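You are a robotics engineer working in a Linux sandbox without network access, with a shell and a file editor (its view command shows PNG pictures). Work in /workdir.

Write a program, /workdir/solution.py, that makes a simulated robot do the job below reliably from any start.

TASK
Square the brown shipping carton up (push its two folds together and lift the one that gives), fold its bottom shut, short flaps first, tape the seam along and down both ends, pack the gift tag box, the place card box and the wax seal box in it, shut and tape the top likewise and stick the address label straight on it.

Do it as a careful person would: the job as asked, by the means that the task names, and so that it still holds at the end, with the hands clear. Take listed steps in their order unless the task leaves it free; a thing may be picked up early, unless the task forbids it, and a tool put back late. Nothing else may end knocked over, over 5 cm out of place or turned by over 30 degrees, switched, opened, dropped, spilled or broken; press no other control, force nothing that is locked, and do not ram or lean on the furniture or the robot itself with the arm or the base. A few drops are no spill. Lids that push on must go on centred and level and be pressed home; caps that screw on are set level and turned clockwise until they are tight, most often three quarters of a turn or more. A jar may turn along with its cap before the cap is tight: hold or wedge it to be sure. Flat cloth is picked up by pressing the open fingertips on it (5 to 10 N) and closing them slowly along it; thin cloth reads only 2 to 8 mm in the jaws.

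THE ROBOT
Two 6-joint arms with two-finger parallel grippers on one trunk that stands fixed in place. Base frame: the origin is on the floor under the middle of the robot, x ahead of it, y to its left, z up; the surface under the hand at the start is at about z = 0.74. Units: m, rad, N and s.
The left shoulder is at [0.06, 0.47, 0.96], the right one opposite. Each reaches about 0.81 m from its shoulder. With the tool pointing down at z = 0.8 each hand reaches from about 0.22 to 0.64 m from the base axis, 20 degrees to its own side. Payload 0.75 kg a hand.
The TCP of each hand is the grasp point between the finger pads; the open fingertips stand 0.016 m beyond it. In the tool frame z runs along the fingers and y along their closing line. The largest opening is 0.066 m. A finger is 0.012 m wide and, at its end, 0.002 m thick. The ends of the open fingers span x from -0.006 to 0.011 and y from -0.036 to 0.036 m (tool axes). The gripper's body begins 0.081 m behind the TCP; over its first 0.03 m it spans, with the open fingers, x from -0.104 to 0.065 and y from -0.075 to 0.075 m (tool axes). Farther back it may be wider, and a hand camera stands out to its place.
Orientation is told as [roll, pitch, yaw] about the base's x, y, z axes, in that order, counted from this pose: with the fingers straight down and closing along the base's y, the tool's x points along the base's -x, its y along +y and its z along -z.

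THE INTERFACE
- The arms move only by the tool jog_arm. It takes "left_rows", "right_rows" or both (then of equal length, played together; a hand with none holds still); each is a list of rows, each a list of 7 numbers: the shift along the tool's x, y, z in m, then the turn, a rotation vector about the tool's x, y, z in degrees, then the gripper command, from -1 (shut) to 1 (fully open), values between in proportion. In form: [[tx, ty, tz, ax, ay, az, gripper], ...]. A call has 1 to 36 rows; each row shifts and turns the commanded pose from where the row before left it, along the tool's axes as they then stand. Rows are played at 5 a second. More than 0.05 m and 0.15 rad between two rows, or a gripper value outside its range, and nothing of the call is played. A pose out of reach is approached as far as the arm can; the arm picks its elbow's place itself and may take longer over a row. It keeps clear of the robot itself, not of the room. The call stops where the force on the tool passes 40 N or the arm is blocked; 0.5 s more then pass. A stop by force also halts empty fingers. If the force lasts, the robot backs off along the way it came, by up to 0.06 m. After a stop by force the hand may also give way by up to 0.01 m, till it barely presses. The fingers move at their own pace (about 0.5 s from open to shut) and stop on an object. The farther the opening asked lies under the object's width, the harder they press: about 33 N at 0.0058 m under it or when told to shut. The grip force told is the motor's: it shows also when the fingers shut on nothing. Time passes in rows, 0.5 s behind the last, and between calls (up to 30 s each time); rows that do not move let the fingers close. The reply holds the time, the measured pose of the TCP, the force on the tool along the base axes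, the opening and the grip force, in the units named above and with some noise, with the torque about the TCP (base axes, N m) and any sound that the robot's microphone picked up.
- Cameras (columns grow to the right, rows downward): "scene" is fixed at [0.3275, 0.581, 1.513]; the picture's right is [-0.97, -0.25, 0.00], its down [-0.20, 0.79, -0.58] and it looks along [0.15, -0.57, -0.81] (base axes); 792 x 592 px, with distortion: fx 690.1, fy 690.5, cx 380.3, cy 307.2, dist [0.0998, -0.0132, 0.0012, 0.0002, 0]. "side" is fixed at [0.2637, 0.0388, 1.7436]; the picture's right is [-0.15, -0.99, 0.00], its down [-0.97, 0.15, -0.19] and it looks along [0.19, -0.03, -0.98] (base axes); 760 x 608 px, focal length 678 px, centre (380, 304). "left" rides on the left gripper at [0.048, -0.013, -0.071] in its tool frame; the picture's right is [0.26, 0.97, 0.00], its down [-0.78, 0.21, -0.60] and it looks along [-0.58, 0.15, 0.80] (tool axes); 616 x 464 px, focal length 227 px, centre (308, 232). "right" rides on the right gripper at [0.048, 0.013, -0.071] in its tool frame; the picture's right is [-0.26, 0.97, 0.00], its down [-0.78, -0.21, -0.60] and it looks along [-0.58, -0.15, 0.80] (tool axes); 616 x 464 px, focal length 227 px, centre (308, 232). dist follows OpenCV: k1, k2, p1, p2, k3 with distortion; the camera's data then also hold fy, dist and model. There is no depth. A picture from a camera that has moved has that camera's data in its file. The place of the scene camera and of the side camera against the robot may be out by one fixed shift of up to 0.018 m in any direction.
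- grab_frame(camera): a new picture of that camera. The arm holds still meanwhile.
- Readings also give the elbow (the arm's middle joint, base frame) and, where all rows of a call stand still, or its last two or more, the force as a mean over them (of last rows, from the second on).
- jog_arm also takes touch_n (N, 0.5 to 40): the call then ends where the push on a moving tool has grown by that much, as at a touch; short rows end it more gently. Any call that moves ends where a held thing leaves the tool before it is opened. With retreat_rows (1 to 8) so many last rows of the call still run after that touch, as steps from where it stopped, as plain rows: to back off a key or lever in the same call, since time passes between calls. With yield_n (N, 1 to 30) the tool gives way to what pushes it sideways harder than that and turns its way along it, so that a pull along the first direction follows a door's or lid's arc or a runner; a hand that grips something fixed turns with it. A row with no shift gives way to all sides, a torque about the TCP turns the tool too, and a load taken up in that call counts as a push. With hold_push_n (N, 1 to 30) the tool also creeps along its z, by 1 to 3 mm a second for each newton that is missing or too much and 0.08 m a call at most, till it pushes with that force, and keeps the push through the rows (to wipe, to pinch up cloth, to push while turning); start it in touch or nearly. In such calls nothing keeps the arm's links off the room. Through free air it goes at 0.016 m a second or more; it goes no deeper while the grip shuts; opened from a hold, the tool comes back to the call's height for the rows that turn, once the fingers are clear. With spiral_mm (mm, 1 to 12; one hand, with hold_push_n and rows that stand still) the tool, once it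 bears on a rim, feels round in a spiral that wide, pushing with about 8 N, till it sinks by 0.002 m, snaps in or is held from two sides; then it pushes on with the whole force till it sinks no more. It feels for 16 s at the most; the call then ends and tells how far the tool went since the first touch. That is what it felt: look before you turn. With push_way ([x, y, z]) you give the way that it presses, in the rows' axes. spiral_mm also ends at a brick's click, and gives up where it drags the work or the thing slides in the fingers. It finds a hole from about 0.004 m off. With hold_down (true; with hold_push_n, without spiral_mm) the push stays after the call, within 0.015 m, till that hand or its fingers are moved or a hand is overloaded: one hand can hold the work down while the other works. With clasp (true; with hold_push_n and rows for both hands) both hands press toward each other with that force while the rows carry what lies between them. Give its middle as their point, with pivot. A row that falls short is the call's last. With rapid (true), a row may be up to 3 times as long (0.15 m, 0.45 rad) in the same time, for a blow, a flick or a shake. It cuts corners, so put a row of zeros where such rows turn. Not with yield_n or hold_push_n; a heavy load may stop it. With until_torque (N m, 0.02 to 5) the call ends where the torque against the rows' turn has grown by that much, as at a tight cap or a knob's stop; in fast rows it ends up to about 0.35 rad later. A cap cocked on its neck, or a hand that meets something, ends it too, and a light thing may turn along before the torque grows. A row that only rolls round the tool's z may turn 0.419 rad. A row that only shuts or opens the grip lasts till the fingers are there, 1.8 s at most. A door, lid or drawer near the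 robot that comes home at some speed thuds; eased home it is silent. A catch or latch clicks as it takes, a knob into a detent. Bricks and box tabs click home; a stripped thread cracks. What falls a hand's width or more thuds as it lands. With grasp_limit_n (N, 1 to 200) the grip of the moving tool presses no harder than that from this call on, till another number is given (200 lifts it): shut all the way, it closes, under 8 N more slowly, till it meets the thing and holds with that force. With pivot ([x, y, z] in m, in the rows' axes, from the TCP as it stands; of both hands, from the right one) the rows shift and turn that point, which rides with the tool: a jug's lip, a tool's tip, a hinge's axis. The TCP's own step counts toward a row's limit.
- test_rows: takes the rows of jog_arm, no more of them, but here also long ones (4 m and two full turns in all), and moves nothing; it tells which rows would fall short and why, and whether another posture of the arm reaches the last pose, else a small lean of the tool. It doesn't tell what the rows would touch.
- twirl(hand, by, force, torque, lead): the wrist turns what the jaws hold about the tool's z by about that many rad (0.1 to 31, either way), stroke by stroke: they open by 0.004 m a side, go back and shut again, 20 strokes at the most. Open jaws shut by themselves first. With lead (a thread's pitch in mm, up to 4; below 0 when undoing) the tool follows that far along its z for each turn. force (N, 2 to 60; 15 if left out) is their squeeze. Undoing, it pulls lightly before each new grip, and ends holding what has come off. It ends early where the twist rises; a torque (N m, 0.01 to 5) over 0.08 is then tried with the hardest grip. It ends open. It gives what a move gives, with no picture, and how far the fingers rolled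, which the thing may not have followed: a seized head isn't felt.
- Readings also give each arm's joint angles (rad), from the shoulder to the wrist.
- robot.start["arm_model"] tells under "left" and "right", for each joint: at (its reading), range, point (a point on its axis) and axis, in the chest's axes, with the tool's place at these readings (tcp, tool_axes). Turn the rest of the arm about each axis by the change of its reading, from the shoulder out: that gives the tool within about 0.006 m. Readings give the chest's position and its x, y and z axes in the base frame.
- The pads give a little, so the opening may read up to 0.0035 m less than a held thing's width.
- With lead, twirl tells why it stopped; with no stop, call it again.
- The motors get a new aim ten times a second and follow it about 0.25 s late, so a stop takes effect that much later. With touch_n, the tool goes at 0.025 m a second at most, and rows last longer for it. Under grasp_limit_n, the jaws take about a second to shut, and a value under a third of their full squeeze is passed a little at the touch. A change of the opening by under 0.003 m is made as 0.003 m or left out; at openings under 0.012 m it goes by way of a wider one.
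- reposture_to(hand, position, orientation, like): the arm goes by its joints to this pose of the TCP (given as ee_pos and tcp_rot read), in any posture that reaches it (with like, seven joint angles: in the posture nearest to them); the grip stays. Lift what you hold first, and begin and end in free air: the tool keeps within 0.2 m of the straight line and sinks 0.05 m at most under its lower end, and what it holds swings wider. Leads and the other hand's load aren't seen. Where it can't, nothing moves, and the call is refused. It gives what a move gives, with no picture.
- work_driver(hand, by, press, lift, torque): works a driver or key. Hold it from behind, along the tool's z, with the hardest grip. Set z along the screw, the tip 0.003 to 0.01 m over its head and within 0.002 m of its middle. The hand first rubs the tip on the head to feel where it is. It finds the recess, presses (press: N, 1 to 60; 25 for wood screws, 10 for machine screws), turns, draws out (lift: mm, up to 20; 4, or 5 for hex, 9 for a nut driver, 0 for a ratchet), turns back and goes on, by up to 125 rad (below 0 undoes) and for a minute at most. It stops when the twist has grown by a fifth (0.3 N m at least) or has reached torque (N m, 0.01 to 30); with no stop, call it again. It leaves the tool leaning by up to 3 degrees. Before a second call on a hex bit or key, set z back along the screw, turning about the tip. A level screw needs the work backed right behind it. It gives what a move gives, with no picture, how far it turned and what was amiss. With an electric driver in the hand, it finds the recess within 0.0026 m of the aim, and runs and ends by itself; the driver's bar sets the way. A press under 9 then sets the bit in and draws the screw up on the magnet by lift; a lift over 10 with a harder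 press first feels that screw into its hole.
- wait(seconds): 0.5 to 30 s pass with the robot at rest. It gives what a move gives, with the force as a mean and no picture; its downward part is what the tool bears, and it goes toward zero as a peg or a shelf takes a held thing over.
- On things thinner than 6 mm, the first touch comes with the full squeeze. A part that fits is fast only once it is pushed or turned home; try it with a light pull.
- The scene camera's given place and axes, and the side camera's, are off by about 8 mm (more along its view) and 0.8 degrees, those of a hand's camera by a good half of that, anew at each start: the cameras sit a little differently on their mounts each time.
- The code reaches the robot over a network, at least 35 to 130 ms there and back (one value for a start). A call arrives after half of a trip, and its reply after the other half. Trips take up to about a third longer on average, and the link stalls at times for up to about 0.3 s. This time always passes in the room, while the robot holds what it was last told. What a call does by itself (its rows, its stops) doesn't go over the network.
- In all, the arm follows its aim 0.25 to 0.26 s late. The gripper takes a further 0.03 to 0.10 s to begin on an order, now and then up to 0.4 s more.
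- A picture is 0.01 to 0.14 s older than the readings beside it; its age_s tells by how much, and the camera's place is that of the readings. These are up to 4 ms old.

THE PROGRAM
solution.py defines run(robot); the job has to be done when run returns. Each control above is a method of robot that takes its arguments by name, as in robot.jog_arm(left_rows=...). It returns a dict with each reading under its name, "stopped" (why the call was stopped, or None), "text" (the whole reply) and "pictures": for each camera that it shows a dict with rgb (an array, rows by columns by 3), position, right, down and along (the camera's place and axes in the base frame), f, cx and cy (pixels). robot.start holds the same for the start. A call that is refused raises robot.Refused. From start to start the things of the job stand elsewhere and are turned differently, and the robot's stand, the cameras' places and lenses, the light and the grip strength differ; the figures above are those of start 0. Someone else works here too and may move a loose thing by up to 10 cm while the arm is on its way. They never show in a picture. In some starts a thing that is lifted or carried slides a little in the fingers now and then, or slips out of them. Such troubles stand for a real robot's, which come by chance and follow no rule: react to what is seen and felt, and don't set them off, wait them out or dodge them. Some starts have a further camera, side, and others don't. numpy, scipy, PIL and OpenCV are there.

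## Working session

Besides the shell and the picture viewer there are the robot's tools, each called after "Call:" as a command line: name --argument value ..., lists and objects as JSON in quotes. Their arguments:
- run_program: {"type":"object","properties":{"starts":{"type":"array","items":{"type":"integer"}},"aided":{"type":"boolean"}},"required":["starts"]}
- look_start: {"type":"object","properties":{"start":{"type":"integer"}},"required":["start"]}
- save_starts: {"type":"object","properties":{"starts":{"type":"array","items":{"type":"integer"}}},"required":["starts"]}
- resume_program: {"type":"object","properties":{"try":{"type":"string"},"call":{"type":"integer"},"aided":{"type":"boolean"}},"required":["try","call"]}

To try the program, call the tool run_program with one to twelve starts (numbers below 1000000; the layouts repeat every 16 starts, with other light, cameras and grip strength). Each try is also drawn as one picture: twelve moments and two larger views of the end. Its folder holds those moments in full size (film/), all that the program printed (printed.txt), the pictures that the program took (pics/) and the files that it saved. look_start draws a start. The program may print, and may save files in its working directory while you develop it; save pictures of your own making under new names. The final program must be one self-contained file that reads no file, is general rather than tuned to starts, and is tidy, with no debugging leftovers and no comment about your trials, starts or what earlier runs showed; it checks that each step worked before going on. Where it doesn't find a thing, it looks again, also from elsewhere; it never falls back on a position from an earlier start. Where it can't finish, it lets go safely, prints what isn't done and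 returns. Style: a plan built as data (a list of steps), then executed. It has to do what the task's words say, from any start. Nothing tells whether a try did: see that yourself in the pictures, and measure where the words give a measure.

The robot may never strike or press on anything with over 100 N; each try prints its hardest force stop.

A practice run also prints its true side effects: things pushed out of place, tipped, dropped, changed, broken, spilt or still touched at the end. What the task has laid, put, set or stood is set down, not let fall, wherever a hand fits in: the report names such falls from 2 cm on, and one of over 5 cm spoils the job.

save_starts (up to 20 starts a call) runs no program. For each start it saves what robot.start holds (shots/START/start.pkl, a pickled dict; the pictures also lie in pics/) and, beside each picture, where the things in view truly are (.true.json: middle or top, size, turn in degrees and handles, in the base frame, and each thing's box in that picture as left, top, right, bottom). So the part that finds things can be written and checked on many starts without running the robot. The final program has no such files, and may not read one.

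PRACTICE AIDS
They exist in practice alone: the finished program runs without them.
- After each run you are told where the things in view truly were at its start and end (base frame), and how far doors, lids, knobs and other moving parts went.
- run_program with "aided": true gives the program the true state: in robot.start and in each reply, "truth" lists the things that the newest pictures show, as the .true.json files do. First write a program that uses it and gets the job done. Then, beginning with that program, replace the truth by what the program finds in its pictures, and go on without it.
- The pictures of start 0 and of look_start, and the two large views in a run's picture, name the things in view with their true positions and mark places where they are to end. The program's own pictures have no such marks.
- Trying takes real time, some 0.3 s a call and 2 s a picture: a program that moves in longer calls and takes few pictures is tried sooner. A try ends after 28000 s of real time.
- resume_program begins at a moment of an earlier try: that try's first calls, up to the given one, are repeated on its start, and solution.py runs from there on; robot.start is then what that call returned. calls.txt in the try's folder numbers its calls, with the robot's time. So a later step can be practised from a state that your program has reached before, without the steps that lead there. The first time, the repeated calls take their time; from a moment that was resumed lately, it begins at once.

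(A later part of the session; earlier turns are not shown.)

```bash
cd /workdir; cat src/f_cell.py src/g_site.py
```

```text
# ---------------------------------------------------------------- getting about

SEEN, SURE = 0.42, 0.68                                 # shares of an outline that show a thing, and that leave no doubt


def slant(toward, degrees):
    """The direction that leans so far from straight down."""
    return np.asarray(toward) * np.sin(rad(degrees)) - EZ * np.cos(rad(degrees))


def outward(arm, point):
    """The level direction from an arm's shoulder to a point."""
    return unit((point - shoulder(arm.hand)) * (1, 1, 0))


def pressing(point, normal, R, finger=0.0):
    """The pose in which the shut fingertips, or the one so far along y, just touch a face at that point."""
    return tips_at(point + normal * (np.abs(normal @ R)[:2] @ (0.005, 0.0015 if finger else 0.003)) - finger * R[:, 1], R)


def backed(pose, by):
    """The pose drawn back along the fingers."""
    return pose + -by * pose.R[:, 2]


def eased(path):
    """The poses without their pushes."""
    return [pose.pushing(np.zeros(3)) for pose in path]


class Way:
    """Of several paths of poses for an arm, the one that it follows with the most ease, and its posture at the start."""

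    def __init__(self, arm, paths, obstacles=(), enough=0.3):
        self.arm, self.path, self.q, self.ease, self.choice = arm, None, None, -np.inf, None
        for k, path in enumerate(paths):
            for q in arm.postures(path[0], arm.aim):
                track = arm.trace(path, q)
                if track is None:
                    continue
                ease = min(enough, *arm.ease(np.array(track))) - 0.003 * np.abs(q - arm.aim).sum() - 0.04 * k / len(paths)
                if obstacles and ease > self.ease:
                    ease += 20 * min(0, *(clearance(arm_blocks(arm, q), obstacles) - 0.008 for q in track))
                if ease > self.ease:
                    self.path, self.q, self.ease, self.choice = path, q, ease, k


class Cell(Rig):
    """The rig, and what is known of the things on the table."""

    def __init__(self, robot):
        super().__init__(robot)
        self.things, self.doubted = {}, set()

    @property
    def carton(self):
        return self.things["carton"]

    @property
    def edge(self):
        """Where the table begins, a little before the mat."""
        return self.mat[0] - 0.235

    @property
    def table(self):
        return [span((self.edge - 0.02, 1), (-1, 1), (0.5, TABLE))]

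    def obstacles(self, *but):
        """The blocks of the robot's body, the leaflet behind the mat and the things that lie about, but for those named."""
        x, y, _ = self.mat
        but += (self.left.carried, self.right.carried)
        body = placed(Pose((self.left.error[6:9] + self.right.error[6:9]) / 2), [span((-0.2, 0.18), (-0.6, 0.6), (0.5, 0.83))])
        blocks = body + [span((x + 0.245, x + 0.5), (y - 0.25, y + 0.25), (0.7, 1.0))]
        return blocks + [block for name, thing in self.things.items() if name not in but for block in thing.blocks()]

    def travel(self, goals):
        """Goes through free air to joint readings ({arm: q}), with the arms raised on the way as far as is needed."""
        fixed = self.obstacles() + self.table

        def room(qs):
            left, right = (arm_blocks(arm, qs.get(arm, arm.aim)) for arm in (self.left, self.right))
            moving = (left if self.left in goals else []) + (right if self.right in goals else [])
            return min(clearance(moving, fixed), clearance(left, right))

        def least_room(routes):
            return min(room({arm: route[k] + (route[k + 1] - route[k]) * t for arm, route in routes.items()})
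                       for k, count in enumerate((3, 12, 3)) for t in (np.arange(count) + 0.5) / count)

        need, tried = min(0.03, room({}), room(goals)) - 0.003, []
        for first, last in ((0, 0), (0, 0.2), (0.2, 0), (0.2, 0.2), (0.2, 0.45), (0.45, 0.2), (0.45, 0.45), (0.7, 0.7)):
            routes = {arm: [arm.aim, arm.aim - first * np.eye(6)[1], q - last * np.eye(6)[1], q] for arm, q in goals.items()}
            tried.append((least_room(routes), routes))
            if tried[-1][0] >= need:
                break
        least, routes = max(tried, key=lambda t: t[0])
        if least < min(0, need):
            raise Trouble("there is no clear way for the arms")
        self.swing({arm: route[1:] for arm, route in routes.items()})

    def begin(self, *ways):
        """Takes the arms to the start of their ways and on to the second pose, where they settle."""
        if any(way.path is None for way in ways):
            raise Trouble("the work is out of reach")
        self.travel({way.arm: way.q for way in ways})
        self.move({way.arm: way.path[1] for way in ways})
        self.settle(*(way.arm for way in ways))

    def approach(self, name, *ways):
        """Begins the ways to a thing, looks at it once more, and shifts them to where it is now."""
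        known = self.things[name]
        self.begin(*ways)
        thing, support = self.spot(self.views(), [known])
        distance, turn = known.level.gap(thing.level)
        if support >= SEEN:
            self.things[name] = thing
        if support < SEEN or distance > 0.015 or turn > 0.15:
            self.move({way.arm: way.path[0] for way in ways})
            raise Trouble(f"the {name} is not where it was")
        for way in ways:
            way.path = [(thing.level @ known.level.inv() @ pose).pushing(pose.push) for pose in way.path]

    def watch(self, middle, spread=0.0, back=0.25):
        """Takes the hands, clear over everything, to where their cameras see a place, or one to either side of it."""
        goals = {}
        for arm in self.arms.values():
            place, foot = middle + arm.side * spread * EY, shoulder(arm.hand) * (1, 1, 0)
            toward = outward(arm, place)
            out = (place - foot) @ toward - back
            height = TABLE + (0.39 if arm.carried else 0.31)
            pose = tips_at(foot + np.clip(out, 0.24, 0.42) * toward + height * EZ, aim(slant(toward, 24), -toward))
            goals[arm] = arm.postures(pose, vec(0, 0, 0, 0, 1.3, 0))[0] if out < 0.55 else parked(arm)
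        self.travel(goals)
        for arm in goals:
            if arm.adrift:
                self.sync(arm, arm.aim)

    def views(self, *names):
        """New pictures, of all cameras if none is named, in which the arms are marked."""
        solids = corners([(pose, half + 0.003) for arm in self.arms.values() for pose, half in arm_blocks(arm, arm.q)])
        views = [self.look(name) for name in names or (*self.fixed, *SIDE)]
        for view in views:
            view.hide(solids)
        return views

    def spot(self, views, guesses, within=0.13):
        """The best fit of a thing in any of the guessed states, where it was or within that distance, and its support."""
        best = max((guess.fitted(views, WIDE) for guess in guesses), key=lambda fit: fit[1])
        if best[1] < SURE:
            x, y = guesses[0].x[:2]
            places = table_grid(np.arange(max(x - within, self.edge), min(x + within, self.mat[0] + 0.3), 0.02),
                                np.arange(max(y - within, -0.72), min(y + within, 0.72), 0.02), TABLE).reshape(-1, 3)
            best = max(best, find(views, guesses, places), key=lambda fit: fit[1])
        return best

    def locate(self, *guesses, views=None):
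        """Finds a thing in one of the guessed states, looking from several places if need be."""
        name, place, best = guesses[0].name, guesses[0].level.p, (None, 0)
        for lookout in [None] * bool(views) + [(place,), (self.mat, 0.0, 0.45), (self.mat, 0.3), (place, 0.0, 0.12)]:
            if lookout:
                self.watch(*lookout)
                views = self.views()
            best = max(best, self.spot(views, guesses, 1.0), key=lambda fit: fit[1])
            if best[1] >= SEEN + 0.1:
                break
        if best[1] < SEEN:
            raise Trouble(f"the {name} is not to be seen")
        self.things[name] = best[0]
        self.doubted.discard(name)
        return best[0]

    def known(self, name, *states):
        """A thing as it was last seen. After any trouble it is looked for anew, also in these other states."""
        return self.locate(self.things[name], *states) if name in self.doubted else self.things[name]

    def pinch(self, *arms):
        for arm in arms:
            arm.grip, arm.pinching = -1.0, True
        self.stay(arms, 3)

    def release(self, arms, opening):
        for arm in arms:
            arm.grip, arm.pinching = grip_for(opening), False
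            self.carry(arm, None)
        self.stay(arms, 3, grasp_limit_n=200)

    def carry(self, arm, name, hold=Pose()):
        """Notes that an arm holds a thing, or nothing; hold is the pose of the TCP in the thing's frame."""
        kind = KINDS.get(name, NOTHING)
        arm.carried, arm.hold, arm.held = name, hold, placed(hold.inv(), kind.blocks)
        arm.load, arm.point = (kind.mass, hold.inv().p), hold.inv()(ROLLER) if kind is GUN else TIP

    def check_hold(self, arm):
        """Looks how the thing that an arm carries lies in its fingers."""
        name, arm.held = arm.carried, []
        thing, support = Thing(name, arm.pose @ arm.hold.inv()).fitted(self.views(), WIDE, [0.006] * 3 + [0.08] * 3)
        self.carry(arm, name, thing.pose.inv() @ arm.pose if support >= SEEN else arm.hold)
        if abs(arm.opening - KINDS[name].width) > 0.008:
            raise Trouble(f"the {name} is not in the fingers as it should be")

    def recover(self):
        """After trouble: lets the carton go, notes what has been lost, and draws the hands back from the work."""
        self.doubted = set(self.things)
        for arm in self.arms.values():
            if arm.pinching or (arm.carried and arm.opening < KINDS[arm.carried].width - 0.01):
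                self.release([arm], 0.03)
            self.carry(arm, arm.carried, arm.hold)
            arm.push = np.zeros(3)
        for arm in sorted(self.arms.values(), key=lambda arm: not arm.carried):
            if self.things and clearance(arm_blocks(arm, arm.q), self.obstacles() + self.table) < 0.02:
                back = backed(arm.pose, 0.04) + 0.005 * EZ
                with suppress(Trouble):
                    self.move({arm: back}, 0.08)
                    self.move({arm: back + (0.07 * EZ - 0.02 * outward(arm, back.p))})


def survey(cell):
    """Finds all the things. The board lies under the boxes, turned as they are."""
    views = cell.views(*cell.fixed)
    cell.watch(cell.mat, 0.25)
    views += cell.views(*SIDE)
    for name in ("tape gun", "label feeder", *BOXES):
        cell.locate(Thing(name).at(np.r_[cell.mat[:2], 0]), views=views)
    cell.locate(Carton("lying", np.r_[cell.mat[:2], -SQUARE, rad(2)]), views=views)
    boxes = np.array([cell.things[name].x for name in BOXES])
    cell.things["board"] = Thing("board").at(np.r_[boxes[:, :2].mean(0), np.angle(np.exp(4j * boxes[:, 2]).sum()) / 4])
# ---------------------------------------------------------------- where the carton should be

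REACH = 0.585                                           # how far from the shoulder a wrist works well
DETOUR = 1.2                                            # what it costs to have the carton moved once more
FIELD_CORNER, FIELD_STEP = vec(0.1, -0.6, TABLE), 0.004


def lack(margin, wanted):
    """A cost that is 0 while a margin is as wide as wanted, and 1 when it is used up."""
    return np.maximum(0, 1 - margin / wanted) ** 2


def room_field(cell):
    """On a grid over the table: how far it is to the nearest thing other than the carton."""
    x, y, z = (low + np.arange(0, size, FIELD_STEP) for low, size in zip(FIELD_CORNER, (0.7, 1.2, 0.12)))
    field = np.inf
    for pose, half in cell.obstacles("carton"):
        beside = (np.abs((table_grid(x, y, TABLE) - pose.p) @ pose.R) - half)[..., :2].max(-1)
        field = np.minimum(field, np.maximum(beside[..., None], z - pose.p[2] - half[2]))
    return field


def site_costs(cell, carton, sites, hands=(), blocks=()):
    """How badly each site (x, y, yaw) suits some work, which is told for the carton where it is: the carton has to be on
    the table, the hands ([(arm, pose)]) at ease, and all of them and the further blocks clear of the other things."""
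    turns = Rotation.from_euler("z", sites[:, 2:] - carton.x[2]).as_matrix()

    def moved(points, which=slice(None)):
        return (np.reshape(points, (-1, 3)) - carton.x[:3] * (1, 1, 0)) @ turns[which].swapaxes(1, 2) + sites[which, None] * (1, 1, 0)

    cost = lack(moved(carton.feet())[..., 0].min(1) - cell.edge, 0.015)
    for arm in {arm for arm, _ in hands}:
        poses = [pose for other, pose in hands if other is arm]
        places, axes = moved([pose.p for pose in poses]) - arm.error[6:9], turns[:, None] @ [pose.R for pose in poses]
        cost += lack(REACH - norm(places - HAND * axes[..., 2] - shoulder(arm.hand), axis=-1).max(1), 0.02)
        cost += lack(arm.ease(solutions(arm.hand, places, axes) - arm.error[:6]).max(0).min(1) - 0.1, 0.12)
    points = np.vstack([surface([*carton.blocks(), *blocks], 0.02), *(pose(hand_points()) for _, pose in hands)])
    points, room, field = points[points[:, 2] < TABLE + 0.11], np.full(len(sites), -0.03), room_field(cell)
    for some in np.array_split(np.flatnonzero(cost < cost.min() + 5), 20):
        room[some] = map_coordinates(field, (moved(points, some) - FIELD_CORNER).T / FIELD_STEP, order=0, mode="nearest").min(0)
    return cost + lack(room, 0.02)


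def best_site(cell, carton, needs, wishes=()):
    """The carton at the best site, and how much better that is than where it is. The needs, and the wishes of later
    work, are functions that give the costs of sites."""
    axes = np.arange(cell.edge + 0.04, 0.6, 0.014), np.arange(-0.2, 0.26, 0.014), rad(np.arange(-105, -54, 5))
    sites = np.vstack([np.stack(np.meshgrid(*axes), -1).reshape(-1, 3), carton.x[:3]])
    costs = 2 * norm(sites[:, :2] - carton.x[:2], axis=1) + 0.5 * np.abs(wrap(sites[:, 2] - carton.x[2]))
    costs += sum(need(cell, carton, sites) for need in needs) + sum(np.minimum(DETOUR, wish(cell, carton, sites)) for wish in wishes)
    return carton.at(sites[costs.argmin()]), costs[-1] - costs.min()


def holding(*hands):
    """The need to keep these holds ((arm, pose)) on the carton."""
    return lambda cell, carton, sites: site_costs(cell, carton, sites, hands)


def slide(cell, arms, carton, site, lead=0.0, speed=0.05):
    """The hands, as they hold the carton, take it over the table to a site."""
    distance, turn = carton.level.gap(site.level)
    steps = np.linspace(0, 1, int(max(distance / 0.02, turn / 0.1)) + 2)[1:]
    paths = {arm: [carton.level.toward(site.level, t) @ carton.level.inv() @ arm.goal for t in steps] for arm in arms}
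    cell.move({arm: [pose.pushing(arm.push + lead * unit(path[-1].p - arm.goal.p)) for pose in path] for arm, path in paths.items()}, speed)
    cell.things["carton"] = site


def flap_holds(cell, carton):
    """For each hand that is to slide the open carton, the poses in which it may pinch a short flap by its free edge."""
    if carton.stance == "lying":
        up = carton.level.R @ vec(np.cos(carton.shear), 0, np.sin(carton.shear))
        point = carton.pose((-LENGTH / 2 - 0.001, 0.026 - HEIGHT / 2 - FLAP, 0.001)) + 0.105 * up
        return {cell.right: [tips_at(point, aim(carton.w * np.cos(rad(lean)) - up * np.sin(rad(lean)), roll * up))
                             for lean in (48, 38, 56) for roll in (-1, 1)]}
    flaps = {arm: carton.hinge(2 + arm.side) @ Pose(R=rot(carton.flaps[2 + arm.side] * EY)) for arm in (cell.left, cell.right)}
    return {arm: [tips_at(flap((FLAP - 0.022) * EZ), aim(carton.w * np.sin(rad(lean)) - flap.R[:, 2] * np.cos(rad(lean)), roll * carton.w))
                  for lean, roll in ((20, -1), (20, 1), (32, -1), (5, -1), (-12, -1))] for arm, flap in flaps.items()}


def bring(cell, need, *wishes):
    """If the open carton is badly placed for some work, takes it by its short flaps and slides it to a better site."""
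    carton = cell.carton
    if need(cell, carton, carton.x[None, :3])[0] < 0.6 * DETOUR:
        return carton
    holds = flap_holds(cell, carton)
    site, gain = best_site(cell, carton, [need, holding(*((arm, poses[0]) for arm, poses in holds.items()))], wishes)
    if gain < 0.6 * DETOUR:
        return carton
    ways, shift, arms = [], site.level @ carton.level.inv(), list(holds)
    for arm, poses in holds.items():
        arm.grip = grip_for(0.03)
        paths = [[backed(hold, 0.04) + 0.05 * EZ, backed(hold, 0.04), hold, shift @ hold, backed(shift @ hold, 0.05)] for hold in poses]
        ways.append(Way(arm, paths, cell.obstacles("carton") + cell.table))
    cell.approach("carton", *ways)
    cell.move({way.arm: way.path[2] for way in ways}, 0.06)
    cell.pinch(*arms)
    slide(cell, arms, cell.carton, site, 1.5)
    cell.move({arm: eased([arm.goal]) for arm in arms})
    cell.release(arms, 0.025)
    cell.move({arm: backed(arm.goal, 0.05) for arm in arms}, 0.1)
    return cell.locate(cell.carton)
```

```bash
cd /workdir; cat src/h_square.py src/i_turn.py src/j_pack.py
```

```text
# ---------------------------------------------------------------- squaring the carton up

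SHEARS = (2, 20, 35, 50, 65, 85)
FIRST_BEND, LAST_BEND = 100, 136                        # the creases keep about 35 and 86 degrees of these


def on_ledge(carton, forward, height):
    """The shut fingertips before the flat carton, where its lowest flap stands out from under the others."""
    return tips_at(carton.level((0.025, forward - 0.13, height)), aim(slant(carton.w, 43), -carton.u))


def on_lower_flap(carton):
    """The open fingertips on the lowest flap of the slanted carton."""
    R = aim(slant(carton.w, 53), -EZ)
    return Pose(carton.level((0, -0.107, CARD)) - R @ vec(0.008, 0, 0.016), R)


def at_fold(carton, angle):
    """The corner of the shut fingertips at the right fold, with the right wall lifted so far."""
    R, t = aim(slant(-carton.u, 14 + 0.8 * angle), carton.u), rad(angle)
    return Pose(carton.level((0.106 + 0.148 * np.cos(t), -0.03, 0.148 * np.sin(t) - 0.002)) - R @ vec(-0.001, 0, 0.016), R)


def on_wall(carton, angle):
    """The shut fingertips on the right wall, lifted so far."""
    wall = carton.pose @ Pose(LENGTH / 2 * EX, rot(-rad(angle) * EY))
    return tips_at(wall((0.135, -0.015, -0.004)), aim(slant(-carton.u, min(60, 15 + 0.8 * angle)), carton.u))


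def bending_costs(cell, carton, sites):
    pin = on_lower_flap(carton)
    hands = [(cell.left, pin), (cell.left, pin + (0.025 * EZ - 0.022 * carton.w)),
             (cell.right, on_wall(carton, LAST_BEND)), (cell.right, on_wall(carton, 35) + 0.04 * carton.u)]
    return site_costs(cell, carton.sheared(38), sites, hands + rolling_hands(cell, carton.sheared(86)), carton.sheared(LAST_BEND).blocks())


def lifting_costs(cell, carton, sites):
    hands = [(cell.left, on_ledge(carton, 0, 0.005)), (cell.right, at_fold(carton, 2) + 0.008 * carton.u),
             (cell.right, at_fold(carton, 45)), (cell.right, on_wall(carton, FIRST_BEND)),
             (cell.right, flap_holds(cell, carton.sheared(38))[cell.right][0])]
    return site_costs(cell, carton, sites, hands, carton.sheared(FIRST_BEND).blocks())


def on_flat(carton, arm):
    """The open fingertips on the flat carton, near the fold on the hand's side."""
    point = carton.level((0.085 - 0.125 * arm.side, -0.03, 0.007))
    return tips_at(point, aim(slant(outward(arm, point), 13), -outward(arm, point)))


def drag_flat(cell, carton, site):
    """Both hands press on the flat carton and draw it to a site."""
    ways = []
    for arm in (cell.left, cell.right):
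        touch, arm.grip = on_flat(carton, arm), 0.5
        ways.append(Way(arm, [[touch + 0.09 * EZ, touch + 0.025 * EZ, touch + 0.003 * EZ, touch.pushing(-6 * EZ)]]))
    cell.approach("carton", *ways)
    cell.move({way.arm: way.path[2:] for way in ways}, 0.04)
    slide(cell, [cell.left, cell.right], cell.carton, site, 3, 0.04)
    cell.move({way.arm: [way.arm.goal + 0.002 * EZ, way.arm.goal + 0.08 * EZ] for way in ways}, 0.1)
    return cell.locate(site)


def lift_fold(cell):
    """The left hand pins the lowest flap down; the right one pushes the right fold in, lifts it and bends the walls up."""
    left, right = cell.left, cell.right
    carton = cell.known("carton", *map(cell.carton.sheared, SHEARS))
    if carton.shear > rad(14):
        return
    site, gain = best_site(cell, carton, [lifting_costs, holding(*((arm, on_flat(carton, arm)) for arm in (left, right)))], [bending_costs])
    if gain > 0.8 * DETOUR:
        carton = drag_flat(cell, carton, site)
    left.grip = right.grip = -1.0

    def touches(carton):
        return {left: on_ledge(carton, -0.001, 0.002), right: at_fold(carton, 1.7) + 0.009 * carton.u}

    cell.approach("carton", *(Way(arm, [[touch + 0.1 * EZ, touch + 0.02 * EZ, touch]]) for arm, touch in touches(carton).items()))
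    carton = cell.carton
    cell.move({arm: [touch + 0.004 * EZ, touch.pushing(-4 * EZ)] for arm, touch in touches(carton).items()}, 0.03)
    rise = {arm: np.clip(arm.miss[2], -0.004, 0.004) * EZ for arm in (left, right)}
    cell.move({left: on_ledge(carton, 0, 0.008) + rise[left], right: touches(carton)[right] + (rise[right] + 0.002 * EZ)}, 0.03)
    cell.settle(left)
    pin = on_ledge(carton, 0.016, 0.005) + rise[left]
    cell.move({left: [pin + 0.003 * EZ, pin.pushing(1.5 * carton.w - 8 * EZ)]}, 0.02)
    arc = [(at_fold(carton, angle) + rise[right]).pushing(-3 * carton.u) for angle in (2, 8, 18, 30, 45, 60)]
    cell.move({right: arc[:4]}, 0.04)
    lifted, support = cell.spot(cell.views(), [carton.sheared(28), carton], 0.03)
    if support >= SEEN and lifted.shear > rad(14):
        cell.move({right: arc[4:] + [on_wall(carton, angle).pushing(-2 * carton.u) for angle in range(70, FIRST_BEND + 1, 10)]}, 0.07)
        cell.call("wait", seconds=1)
        cell.move({right: [on_wall(carton, angle) for angle in (85, 70, 55, 40)]}, 0.1)
    else:
        cell.move({right: eased(arc[2::-1])}, 0.05)
    cell.move({left: [pin + 0.003 * EZ, pin + (0.025 * EZ - 0.014 * carton.w), pin + (0.12 * EZ - 0.03 * carton.w)],
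               right: [right.goal, right.goal + (0.03 * carton.u + 0.02 * EZ), right.goal + (0.04 * carton.u + 0.12 * EZ)]}, 0.12)
    if cell.locate(*map(carton.sheared, (35, 50, 20, 2))).shear < rad(14):
        raise Trouble("the carton is still flat")


def bend_square(cell):
    """The left hand holds the lower wall; the right one bends the others far over, so that they spring back to upright."""
    left, right = cell.left, cell.right
    lift_fold(cell)
    carton = cell.carton
    if carton.shear > rad(80):
        return
    carton = bring(cell, bending_costs)
    left.grip, right.grip = 1.0, -1.0
    u, w, pin = carton.u, carton.w, on_lower_flap(carton)
    arc = [on_wall(carton, angle).pushing(-2 * u) for angle in np.linspace(deg(carton.shear), LAST_BEND, 11)]
    back = [on_wall(carton, angle) for angle in (120, 105, 90, 78)]
    hold = Way(left, [[pin + (0.14 * EZ - 0.05 * w), pin + (0.025 * EZ - 0.022 * w), pin + 0.008 * EZ, pin, pin.pushing(-10 * EZ)]])
    bend = Way(right, [[arc[0] + (0.05 * u + 0.12 * EZ), arc[0] + 0.04 * u] + arc + back + [back[-1] + (0.06 * u + 0.1 * EZ)]])
    cell.approach("carton", hold, bend)
    cell.move({left: hold.path[2:]}, 0.05)
    cell.move({right: bend.path[2:-5]}, 0.1)
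    cell.call("wait", seconds=8)
    cell.move({right: bend.path[-5:-1]}, 0.1)
    cell.move({left: hold.path[3::-1], right: bend.path[-1]}, 0.12)
    if cell.locate(*map(cell.carton.sheared, SHEARS[::-1])).shear < rad(76):
        raise Trouble("the carton is not square")
# ---------------------------------------------------------------- turning the carton over

def rolling_hold(carton, lean=25):
    """In the lying carton's frame: the pose in which the left hand pinches the upper of the flaps toward the robot."""
    point = vec(WIDTH * np.cos(carton.shear) - 0.018, 0.026 - HEIGHT / 2 - FLAP, WIDTH * np.sin(carton.shear) + CARD / 2)
    return tips_at(point, aim(heading(rad(90 - lean)), -EX))


def rolled(carton):
    """The carton as it stands when it has been rolled away from the robot, and the point that it rolls on."""
    stance, end = ("upturned", HEIGHT / 2 + FLAP) if carton.stance == "lying" else ("upright", HEIGHT / 2 + CARD)
    middle = carton.level((WIDTH / 2 * np.cos(carton.shear), end + CARD + WIDTH / 2, 0))
    return Carton(stance, np.r_[middle[:2], carton.x[2:4]]), vec(0, end, -CARD)


def rolling_path(carton, site, hold):
    pivot, start, end = rolled(carton)[1], carton.pose @ hold, site.pose @ hold
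    path = [backed(start, 0.045) + 0.08 * EZ, backed(start, 0.045), start]
    for angle in range(6, 91, 6):
        t = np.clip((angle - 12) / 60, 0, 1)
        R = carton.level.toward(site.level, t).R @ rot(-rad(angle) * EX)
        path.append(Pose(carton.pose(pivot) * (1 - t) + site.pose(pivot) * t - R @ pivot, R) @ hold)
    return path + [backed(end, 0.05)]


def rolling_hands(cell, carton):
    """The left hand's poses as it begins to roll the lying carton."""
    path = rolling_path(carton, rolled(carton)[0], rolling_hold(carton))
    return [(cell.left, path[k]) for k in (1, 2, 5)]


def roll_up(cell, stance):
    """The left hand takes the lying carton by a flap, and rolls it onto its far end at a site that suits the work to come."""
    arm, carton = cell.left, cell.carton
    if carton.stance != stance:
        carton = cell.known("carton", rolled(carton)[0])
    if carton.stance == stance:
        return
    standing = rolled(carton)[0]
    work = [packing_costs] * (stance == "upright") + [closing_costs, taping_costs]
    site = best_site(cell, standing, [holding((arm, standing.pose @ rolling_hold(carton))), work[0]], work[1:])[0]
    arm.grip = 0.2
    way = Way(arm, [rolling_path(carton, site, rolling_hold(carton, lean)) for lean in (25, 33, 15, 41)], cell.obstacles("carton"))
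    cell.approach("carton", way)
    cell.move({arm: way.path[2]}, 0.08)
    cell.pinch(arm)
    cell.move({arm: way.path[3:-1]}, 0.1)
    cell.release([arm], 0.04)
    cell.move({arm: way.path[-1]}, 0.1)
    cell.things["carton"] = site
    if cell.locate(site, carton).stance != stance:
        raise Trouble("the carton has not stayed standing")


def tipped(carton):
    """The upturned carton as it lies when it has been tipped away from the robot."""
    middle = carton.level((WIDTH / 2 * np.cos(carton.shear), WIDTH / 2 + CARD + FLAP + HEIGHT / 2, 0))
    return Carton("tipped", np.r_[middle[:2], carton.x[2], np.pi - carton.shear])


def tipping_path(carton, site, arm):
    """The shut fingertips press on an end wall, at its upper near corner, and go round the carton's far foot, which they
    draw over the table so that the carton comes to lie at the site."""
    first = carton.level @ Pose((WIDTH / 2 + CARD) * EY)
    last = site.level @ tipped(carton).level.inv() @ first

    def at(angle, force=0.0, off=0.0):
        foot = first.toward(last, np.clip((angle - 8) / 52, 0, 1)) @ Pose(R=rot(-rad(angle) * EX))
        point, inward = foot((-arm.side * (END + off) - 0.057 / np.tan(carton.shear), 0.015 - WIDTH, 0.15)), arm.side * foot.R[:, 0]
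        return tips_at(point, aim(slant(inward, 80), foot.R[:, 1])).pushing(force * inward)

    return ([at(0, off=0.04) + 0.09 * EZ, at(0, off=0.02), at(0)] + [at(angle, 8) for angle in range(0, 91, 5)]
            + [at(90), at(90, off=0.025), at(90, off=0.04) + 0.1 * EZ])


def tip_over(cell):
    """Both hands clasp the taped carton by its ends and tip it onto its far wall."""
    carton, arms = cell.carton, (cell.left, cell.right)
    if carton.stance == "upturned":
        carton = cell.known("carton", tipped(carton))
    if carton.stance == "tipped":
        return
    lying = tipped(carton)
    hands = [(arm, pose) for arm in arms for pose in tipping_path(carton, lying, arm)[-10::4]]
    site = best_site(cell, lying, [holding(*hands, *rolling_hands(cell, lying))])[0]
    cell.left.grip = cell.right.grip = -1.0
    ways = [Way(arm, [tipping_path(carton, site, arm)]) for arm in arms]
    cell.approach("carton", *ways)
    for first, last, speed in ((2, 4, 0.04), (4, -2, 0.08), (-2, None, 0.15)):
        cell.move({way.arm: way.path[first:last] for way in ways}, speed)
    carton, cell.things["carton"] = cell.carton, site
    if cell.locate(site, carton).stance != "tipped":
        raise Trouble("the carton has not tipped over")


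# ---------------------------------------------------------------- taking things and packing the boxes

FLOOR = TABLE + 0.0065                                  # of the upright carton
SLOTS = dict(zip(BOXES, ((0.056, 18), (-0.054, -18), (0.0, 0))))        # where along the carton, and how far the hand rolls


def lowest(blocks):
    return np.vstack(corners(blocks))[:, 2].min()


def grasp_path(arm, thing, hold, lean):
    """Down to a grasp and up again. The hand leans by a rotation vector, told in the thing's frame."""
    upright = thing.pose @ hold
    grasp, inward = tips_at(upright(TIP), rot(thing.pose.R @ lean) @ upright.R), -outward(arm, upright.p)
    return [grasp + (0.12 * EZ + 0.03 * inward), grasp + 0.04 * EZ, grasp, grasp + 0.04 * EZ, grasp + (0.18 * EZ + 0.06 * inward)]


def take(cell, arm, name, options, opening, force):
    """Grasps a thing by the best of these (hold, lean) and lifts it."""
    thing, arm.grip = cell.known(name), grip_for(opening)
    way = Way(arm, [grasp_path(arm, thing, *option) for option in options], cell.obstacles(name, "board"), 0.17)
    cell.approach(name, way)
    cell.move({arm: way.path[2] + 0.03 * EZ})
    cell.move({arm: way.path[2]}, 0.08)
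    cell.grip(arm, 0, 6, grasp_limit_n=force)
    if abs(arm.opening - KINDS[name].width) > 0.008:
        cell.release([arm], opening)
        raise Trouble(f"the fingers have missed the {name}")
    cell.carry(arm, name, options[way.choice][0])
    arm.grasp = way.path[2]
    cell.move({arm: way.path[3:]}, 0.12)


def put_back(cell, arm):
    """Sets what an arm carries down where it was taken."""
    thing = cell.things[arm.carried]
    down = arm.grasp + (lowest(thing.blocks()) - lowest(placed(arm.grasp, arm.held))) * EZ
    above = down + (0.16 * EZ - 0.05 * outward(arm, down.p))
    cell.begin(Way(arm, [[above, down + 0.04 * EZ, down]]))
    cell.move({arm: down.pushing(-10 * arm.load[0] * EZ)}, 0.05)
    arm.push = np.zeros(3)
    cell.release([arm], arm.opening + 0.022)
    cell.move({arm: [down + 0.05 * EZ, above]}, 0.12)


def box_hold(name):
    """The hold on a box that has the fingertips 0.042 m beyond the carton's middle when the box lies near its far wall."""
    half = KINDS[name].blocks[0][1]
    return tips_at(vec(0, half[1] - 0.025, half[2] - 0.012), aim(slant(EY, 26), -EY))


def packing_path(carton, name, held):
    """From over the open carton down to a box's slot, with the held blocks just on the floor."""
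    (along, roll), half = SLOTS[name], KINDS[name].blocks[0][1]

    def at(along, roll, height):
        box = carton.level @ Pose((along, 0.067 - half[1], 0.03), rot(-rad(roll) * EY))
        hand = box @ box_hold(name)
        shift = np.clip(box.p - hand(held[0][0].p), -0.01, 0.01) * (1, 1, 0)
        return hand + (shift + (FLOOR + height - lowest(placed(hand, held))) * EZ)

    return [at(0, -12, 0.2), at(0, -12, 0.175), at(0, -8, 0.12), at(0.6 * along, roll, 0.06), at(along, roll, 0.03), at(along, roll, 0)]


def packing_costs(cell, carton, sites):
    paths = [packing_path(carton, name, placed(box_hold(name).inv(), KINDS[name].blocks)) for name in BOXES if name in cell.things]
    return site_costs(cell, carton, sites, [(cell.right, pose) for path in paths for pose in path[1::2]])


def seen_inside(cell, name):
    """Whether the right hand's camera shows the box's colour on the carton's floor."""
    places = cell.carton.level(table_grid(np.arange(-0.08, 0.081, 0.01), np.arange(-0.05, 0.051, 0.01), 0.0).reshape(-1, 3))
    return max(score for score, _ in search(cell.views("right"), cell.things[name].patches(), places, cell.carton.x[2:3])) > 0.1


def pack(cell, name):
    """The right hand takes a box from the board and sets it down in the carton."""
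    arm = cell.right
    cell.known("carton")
    if arm.carried != name:
        bring(cell, packing_costs)
        holds = [Pose(R=rot(turn * EZ)) @ box_hold(name) for turn in (0, np.pi)]
        take(cell, arm, name, [(hold, rad(lean) * EY) for lean in (0, 12, -12) for hold in holds], 0.066, 12)
    cell.check_hold(arm)
    way = Way(arm, [packing_path(cell.carton, name, arm.held)])
    cell.approach("carton", way)
    cell.move({arm: way.path[2:4]}, 0.15)
    cell.settle(arm)
    cell.move({arm: way.path[4:]}, 0.05)
    cell.release([arm], KINDS[name].width + 0.008)
    cell.move({arm: way.path[-2:2:-1]}, 0.1)
    inside = seen_inside(cell, name)
    cell.move({arm: way.path[2::-1]}, 0.15)
    if not inside:
        raise Trouble(f"the {name} is not to be seen in the carton")
    del cell.things[name]
```

```bash
cd /workdir; cat src/k_fold.py src/l_tape.py
```

```text
# ---------------------------------------------------------------- folding an end shut

def on_flap(carton, k, angle, radius, shift, R, force=0.0, off=0.0, finger=0.0):
    """The pose that pushes on a standing carton's flap, folded so far, at that distance from its crease."""
    hinge, t = carton.hinge(k), rad(angle)
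    normal = hinge.R @ vec(-np.cos(t), 0, np.sin(t))
    point = hinge(radius * vec(np.sin(t), 0, np.cos(t))) + (CARD / 2 + off) * normal + shift
    return pressing(point, normal, R, finger).pushing(-force * normal)


def flap_path(carton, k, last, radius, shift, axes, force, finger=0.0):
    """From clear above a flap onto it, and round with it to the last angle; axes(angle) gives the hand's axes."""
    first = min(deg(carton.flaps[k]), last - 20)

    def at(angle, force=0.0, off=0.0):
        return on_flap(carton, k, angle, radius, shift, axes(angle), force, off, finger)

    angles = np.linspace(first, last, int((last - first) / 12) + 2)
    return [at(first, off=0.03) + 0.04 * EZ, at(first, off=0.018)] + [at(a, force * min(1, (a - first) / 45)) for a in angles]


def short_path(carton, arm, last, across):
    inward = arm.side * carton.u
    return flap_path(carton, 2 + arm.side, last, 0.05, across * carton.w, lambda a: aim(slant(inward, 50 - a / 8), -inward), 5)


def holding_path(carton, arm):
    """One open finger presses the short flap on its side down; then the hand rights itself, a finger on each flap."""
    inward, k, where = arm.side * carton.u, 2 + arm.side, 0.046 * carton.w

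    def axes(lean):
        return aim(rot(rad(10) * carton.u) @ slant(inward, lean), -carton.w)

    finger = -0.0345 * np.sign(axes(0)[:, 1] @ inward)
    path = flap_path(carton, k, 97, 0.0725, where, lambda a: axes(28), 3.5, finger)
    path += [on_flap(carton, k, 97, 0.0725, where, axes(lean), force, 0, finger) for lean, force in ((17, 3.5), (6, 7))]
    return path + [path[-1] + 0.015 * EZ, path[-1] + (0.1 * EZ - 0.04 * outward(arm, carton.top))]


def long_flap_hold(carton, arm, k, angle, lean=65, roll=-1):
    """The pose that pinches a long flap, folded so far, by its end on the hand's side."""
    inward, flap = arm.side * carton.u, carton.hinge(k) @ Pose(R=rot(rad(angle) * EY))
    z = inward * np.sin(rad(lean)) - flap.R[:, 2] * np.cos(rad(lean))
    return tips_at(flap(0.048 * EZ) - 0.08 * inward, aim(z, roll * flap.R[:, 2]))


def pinching_way(cell, arm, k):
    """The fingers take a long flap by its end, turn it about its crease and let it come back half way."""
    carton, paths, arm.grip = cell.carton, [], grip_for(0.03)
    angles = np.linspace(min(deg(carton.flaps[k]), 50), 78, 9)
    for how in ((65, -1), (65, 1), (75, -1), (75, 1)):
        start, *poses = (long_flap_hold(carton, arm, k, angle, *how) for angle in (*angles, 68, 58, 48))
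        pushing = [pose.pushing(-(3 + angle / 25) * EZ) for pose, angle in zip(poses, angles[1:])]
        paths.append([backed(start, 0.045) + 0.03 * EZ, backed(start, 0.045), start] + pushing + poses[-3:])
    return Way(arm, paths, cell.obstacles("carton"))


def folding_costs(cell, carton, sites, holder, helper):
    """The costs of shutting an end with one hand as the holder of the short flaps."""
    hands = [(holder, pose) for pose in holding_path(carton, holder)[-3:-1]]
    hands += [(arm, pose) for arm in (holder, helper) for pose in short_path(carton, arm, 100, 0)[1::5]]
    hands += [(arm, long_flap_hold(carton, arm, k, angle)) for arm, k in ((helper, 0), (holder, 2)) for angle in (0, 78)]
    return site_costs(cell, carton, sites, hands)


def closing_costs(cell, carton, sites):
    return np.minimum(folding_costs(cell, carton, sites, cell.left, cell.right), folding_costs(cell, carton, sites, cell.right, cell.left))


def fold_states(carton):
    return [carton.folded(*angles) for angles in ((0, 57, 0, 57), (42, 88, 42, 88), (42, 88, 0, 88), (0, 0, 0, 0))]


def fold_short_flaps(cell):
    """Both hands fold the short flaps in together. They spring back half way."""
    carton = cell.known("carton", *fold_states(cell.carton))
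    if carton.flaps[1::2].min() > rad(40):
        return
    carton = bring(cell, closing_costs, taping_costs)
    cell.left.grip = cell.right.grip = -1.0
    ways = [Way(arm, [short_path(carton, arm, 100, 0)]) for arm in (cell.left, cell.right)]
    cell.approach("carton", *ways)
    cell.move({way.arm: way.path[2:] for way in ways}, 0.1)
    cell.call("wait", seconds=3)
    cell.move({way.arm: eased(way.path[:-4:-1]) + [way.path[-3] + (0.06 * EZ - 0.02 * way.arm.side * carton.u)] for way in ways}, 0.12)
    cell.things["carton"] = cell.carton.folded(0, 57, 0, 57)
    if cell.locate(*fold_states(cell.carton)[::3]).flaps[1::2].min() < rad(40):
        raise Trouble("the short flaps have not stayed folded")


def hold_short_flaps(cell, holder, helper):
    """Both hands press the short flaps down, and the holder takes both over. Returns the path by which it is to leave."""
    carton, holder.grip, helper.grip = cell.carton, 1.0, -1.0
    hold, press = Way(holder, [holding_path(carton, holder)]), Way(helper, [short_path(carton, helper, 93, -0.02)])
    cell.approach("carton", hold, press)
    cell.move({holder: hold.path[2:-4], helper: press.path[2:]}, 0.08)
    cell.move({holder: hold.path[-4:-2]}, 0.05)
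    cell.move({helper: [helper.goal + 0.01 * EZ, helper.goal + (0.07 * EZ - 0.06 * helper.side * carton.u)]}, 0.1)
    return hold.path[-2:]


def turn_long_flap(cell, way, last):
    cell.move({way.arm: way.path[2]}, 0.08)
    cell.pinch(way.arm)
    cell.move({way.arm: way.path[3:last]}, 0.1)


def fold_long_flaps(cell):
    """One hand holds the short flaps down while the other folds the near long flap over them; then it folds the far flap.
    With both flaps in their fingers, the hands slide the carton to a better site for taping if there is need."""
    carton, arms = cell.known("carton", *fold_states(cell.carton)), (cell.left, cell.right)
    holder, helper = min(arms, arms[::-1], key=lambda pair: folding_costs(cell, carton, carton.x[None, :3], *pair)[0])
    if carton.flaps[1::2].min() < rad(80) or carton.flaps[0] < rad(25):
        leaving = hold_short_flaps(cell, holder, helper)
        near = pinching_way(cell, helper, 0)
        cell.begin(near)
        turn_long_flap(cell, near, -3)
        cell.move({holder: leaving}, 0.1)
    else:
        near = pinching_way(cell, helper, 0)
        cell.approach("carton", near)
        turn_long_flap(cell, near, -3)
    cell.things["carton"] = cell.carton.folded(78, 88, deg(cell.carton.flaps[2]), 88)
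    far = pinching_way(cell, holder, 2)
    cell.begin(far)
    turn_long_flap(cell, far, 5)
    cell.move({helper: near.path[-3:], holder: far.path[5:-3]}, 0.1)
    cell.call("wait", seconds=6)
    cell.move({holder: far.path[-3:]}, 0.1)
    carton = cell.things["carton"] = cell.carton.folded(42, 88, 42, 88)
    site, gain = best_site(cell, carton, [taping_costs, holding(*((arm, arm.goal) for arm in arms))])
    if gain > 0.6:
        slide(cell, arms, carton, site, 2)
    cell.release(arms, 0.02)
    cell.move({arm: backed(arm.goal, 0.05) for arm in arms}, 0.1)
    flaps = cell.locate(cell.carton, *fold_states(cell.carton)[::2]).flaps
    if flaps[::2].min() < rad(25) or flaps[1::2].min() < rad(78):
        raise Trouble("the long flaps have not stayed over the short ones")


# ---------------------------------------------------------------- taping a seam

TAIL = 0.045
GUN_HOLD = tips_at(vec(-0.072, -0.0276, -0.0155), aim(slant(EX, 42), -EX))


def gun_on(carton, hold, along, depth, face, lean, force=0.0, off=0.0):
    """The hand's pose with the gun's roller on the seam's line, so far along it to the left and so far below the top.
    face is -90 on the right end, 0 on the top and 90 on the left end; lean is the gun's slope."""
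    ahead = -carton.u
    normal = ahead * np.sin(rad(face)) + EZ * np.cos(rad(face))
    nose, side = -(ahead * np.cos(rad(lean)) + EZ * np.sin(rad(lean))), np.cross(EZ, ahead)
    R = np.column_stack([nose, np.cross(side, nose), side])
    roller = carton.top + along * ahead - depth * EZ + (ROLLER_RADIUS + off) * normal
    return (Pose(roller - R @ ROLLER, R) @ hold).pushing(-force * normal + 0.2 * force * np.cross(side, normal))


# The gun's way, leg by leg: along, depth, face, lean, force and how far off the carton.
GUN_LEGS = {
    "wait": [(0.16, 0, 0, 42, 0, 0.15)],
    "over": [(0.02, 0, 0, 44, 0, 0.12), (-0.07, 0, 0, 46, 0, 0.09), (-END, 0, -25, 50, 0, 0.05), (-END, 0, -90, 60, 0, 0.014),
             (-END, TAIL, -90, 69, 0, 0.012)],
    "start": [(-END, TAIL, -90, 70, 0), (-END, TAIL, -90, 70, 7, -0.006), (-END, 0.022, -90, 67, 7, -0.006), (-END, 0, -90, 62, 6, -0.005),
              (-END, 0, -60, 60, 6, -0.003), (-END, 0, -30, 58, 7, -0.001), (-END, 0, 0, 57, 8), (-0.08, 0, 0, 57, 9), (-0.05, 0, 0, 57, 9)],
    "along": [(-0.025, 0, 0, 56, 9), (0.0, 0, 0, 53, 9), (0.03, 0, 0, 48, 9), (0.055, 0, 0, 44, 9), (0.08, 0, 0, 40, 9)],
    "edge": [(END, 0, 0, 36, 8), (END + 0.014, 0, 0, 34, 7), (END + 0.024, 0.003, 0, 33, 5), (END, 0.004, 90, 33, 0, 0.006)],
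    "down": [(END, 0.005, 90, 33, 3), (END, 0.007, 90, 33, 6, -0.003), (END, 0.022, 90, 33, 6, -0.003), (END, TAIL - 0.005, 90, 33, 6, -0.003)],
    "cut": [(END, TAIL - 0.005, 90, lean, 6, -0.003) for lean in (39, 44, 50, 56)],
    "away": [(END, TAIL, 90, 50, 0, 0.02), (END, 0, 90, 45, 0, 0.025), (END, 0, 10, 42, 0, 0.1)]}


def gun_legs(carton, arm, hold):
    """The tracks of the gun's legs, and by how much of the allowed slack the gun has to be turned askew."""
    path = [gun_on(carton, hold, *where) for leg in GUN_LEGS.values() for where in leg]
    track, worst = arm.bend(path, hold.inv()(ROLLER), carton.level.R @ np.diag(rad(vec(4, 2, 8))))
    entries = iter(zip(track, (pose.push for pose in path)))
    return {name: [next(entries) for _ in leg] for name, leg in GUN_LEGS.items()}, worst


def flat_on(carton, along, turn, across, height, force=0.0):
    """The pose in which the back of the shut fingers lies flat across the seam."""
    way = rot(rad(turn) * EZ) @ carton.w
    R = aim(slant(way, 70), EZ)
    return Pose(carton.top - along * carton.u + across * carton.w + height * EZ - R @ vec(-0.001, 0, 0.016), R).pushing(-force * EZ)


def shutting_path(carton, along, turn):
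    """The fingers come down flat on both long flaps, and go with the far one's edge till both are shut."""
    first = min(carton.flaps[2], rad(70))
    path = [flat_on(carton, along, turn, 0.014 + FLAP * (1 - np.sin(a)), FLAP * np.cos(a), 14 * (a - first) / (np.pi / 2 - first))
            for a in np.linspace(first, np.pi / 2, 5)]
    return [path[0] + (0.04 * EZ - 0.06 * carton.w), path[0] + 0.018 * EZ] + path


def backstop(carton, off, force=0.0):
    """The pose in which the open fingertips bear on the right end, either side of the tape."""
    R = aim(slant(-carton.u, 55), EZ)
    return tips_at(carton.top + (END + 0.003 + off) * carton.u - 0.035 * EZ, R).pushing(-force * carton.u)


def taping_costs(cell, carton, sites):
    """The farther the seam is from the left shoulder, the more it has to be turned off the line from there."""
    x, y = (sites[:, :2] - shoulder("left")[:2]).T
    distance = np.hypot(x, y)
    askew = deg(sites[:, 2] - np.arctan2(y, x)) + 28 + 225 * (distance - 0.56)
    gun = [gun_on(carton, GUN_HOLD, *GUN_LEGS[leg][-1]) @ GUN_HOLD.inv() for leg in ("over", "down")]
    hands = [(cell.right, flat_on(carton, 0.035, 0, across, 0)) for across in (0.014, -0.042)]
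    cost = site_costs(cell, carton.folded(90, 90, 90, 90), sites, hands, [block for pose in gun for block in placed(pose, GUN.blocks)])
    return cost + (askew / np.where(askew > 0, 8, 16)) ** 2 + lack(0.625 - distance, 0.04) + lack(sites[:, 0] - 0.35, 0.05)


def holder_way(cell, legs):
    """The way for the hand that holds the flaps shut, out of the way of the gun's arm, and its along and turn."""
    arm, carton, found = cell.right, cell.carton, []
    passing = [block for q, _ in legs["over"][-3:] + legs["start"][::2] for block in arm_blocks(cell.left, q)]
    for place in product((0.035, 0.015, 0.055), (0, -15, 15, 30)):
        way = Way(arm, [shutting_path(carton, *place) + [flat_on(carton, *place, -0.042, 0)]], cell.obstacles("carton"))
        if way.path:
            room = clearance(passing, arm_blocks(arm, arm.trace(way.path, way.q)[-2]))
            found.append((min(0.02, room) + 0.05 * way.ease - 0.0002 * len(found), way, place))
    if not found:
        raise Trouble("the flaps are out of reach")
    return max(found, key=lambda f: f[0])[1:]


def tape_shares(carton, views):
    """How much tape shows along the seam and down the right and the left end."""
    def share(points, normal):
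        points = carton.top + np.array(points) @ carton.level.R.T
        facing = [view for view in views if unit(view.pose.p - points.mean(0)) @ normal > 0.25]
        return max([agreement([view], is_tape, points).mean() for view in facing], default=0)

    seam = [(along, across, 0) for along in np.arange(-0.09, 0.091, 0.01) for across in (-0.012, 0.012)]
    ends = [[(k * END, across, -depth) for depth in (0.01, 0.016, 0.022) for across in (-0.01, 0, 0.01)] for k in (1, -1)]
    return share(seam, EZ), share(ends[0], carton.u), share(ends[1], -carton.u)


def run_tape(cell):
    """The right hand holds the flaps shut and then backs the carton, while the left one runs the gun up the right end,
    along the seam and down the left end, and tilts it till the blade cuts."""
    left, right = cell.left, cell.right
    cell.travel({left: gun_legs(cell.carton, left, left.hold)[0]["wait"][0][0]})
    cell.check_hold(left)
    right.grip = -1.0
    holder, place = holder_way(cell, gun_legs(cell.carton, left, left.hold)[0])
    cell.approach("carton", holder)
    right.point = vec(-0.008, 0, -0.002)
    cell.move({right: holder.path[2:-1]}, 0.05)
    carton, support = cell.carton.folded(90, 90, 90, 90).fitted(cell.views(), WIDE)
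    legs, askew = gun_legs(carton, left, left.hold)
    if support < SEEN or askew > 2.5:
        raise Trouble("the carton is not shut, or not where the gun can be run over it")
    cell.things["carton"] = carton
    cell.glide({left: legs["over"][:-2]}, 0.15)
    cell.settle(left)
    cell.glide({left: legs["over"][-2:]}, 0.08)
    cell.glide({left: legs["start"]}, 0.033)
    cell.move({right: [flat_on(carton, *place, across, 0, force) for across, force in ((0.012, 3), (-0.042, 3), (-0.042, 8))]}, 0.08)
    cell.glide({left: legs["along"]}, 0.05)
    cell.move({right: right.goal + 0.04 * EZ}, 0.1)
    right.point, right.grip = TIP, 1.0
    stop = Way(right, [[backstop(carton, 0.04) + 0.07 * EZ, backstop(carton, 0.015), backstop(carton, 0, 1)]])
    cell.begin(stop)
    cell.move({right: stop.path[2]}, 0.04)
    cell.glide({left: legs["edge"]}, 0.03)
    cell.glide({left: legs["down"], right: [(right.aim, -force * carton.u) for force in (2, 5)]}, 0.03)
    for tilt in legs["cut"]:
        cell.glide({left: [tilt]}, 0.06)
        if "snap" in cell.reply.get("heard", ""):
            break
    cell.glide({left: legs["away"][:1], right: [(right.aim, np.zeros(3))]}, 0.06)
    cell.glide({left: legs["away"][1:]}, 0.12)
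    cell.move({right: stop.path[1::-1]})


def tape_seam(cell):
    """Takes the gun, tapes the seam, puts the gun back and looks at the tape."""
    left = cell.left
    carton = cell.known("carton", cell.carton.folded(42, 88, 42, 88), cell.carton.folded(90, 90, 90, 90))
    if carton.flaps[::2].max() < rad(65) and best_site(cell, carton, [taping_costs])[1] > 2 * DETOUR:
        if left.carried:
            put_back(cell, left)
        fold_long_flaps(cell)
    if not left.carried:
        leans = (0, 0), (6, 0), (-6, 0), (6, 6), (-12, 0), (12, 8), (18, 10)
        take(cell, left, "tape gun", [(GUN_HOLD, rad(vec(*lean, 0))) for lean in leans], 0.047, 200)
    run_tape(cell)
    put_back(cell, left)
    cell.watch(cell.carton.top)
    views = cell.views()
    carton = cell.locate(cell.carton, cell.carton.folded(42, 88, 42, 88), views=views)
    if carton.flaps.min() < rad(80) or min(tape_shares(carton, views)) < 0.3:
        raise Trouble("the tape does not run along the seam and down both ends")
```

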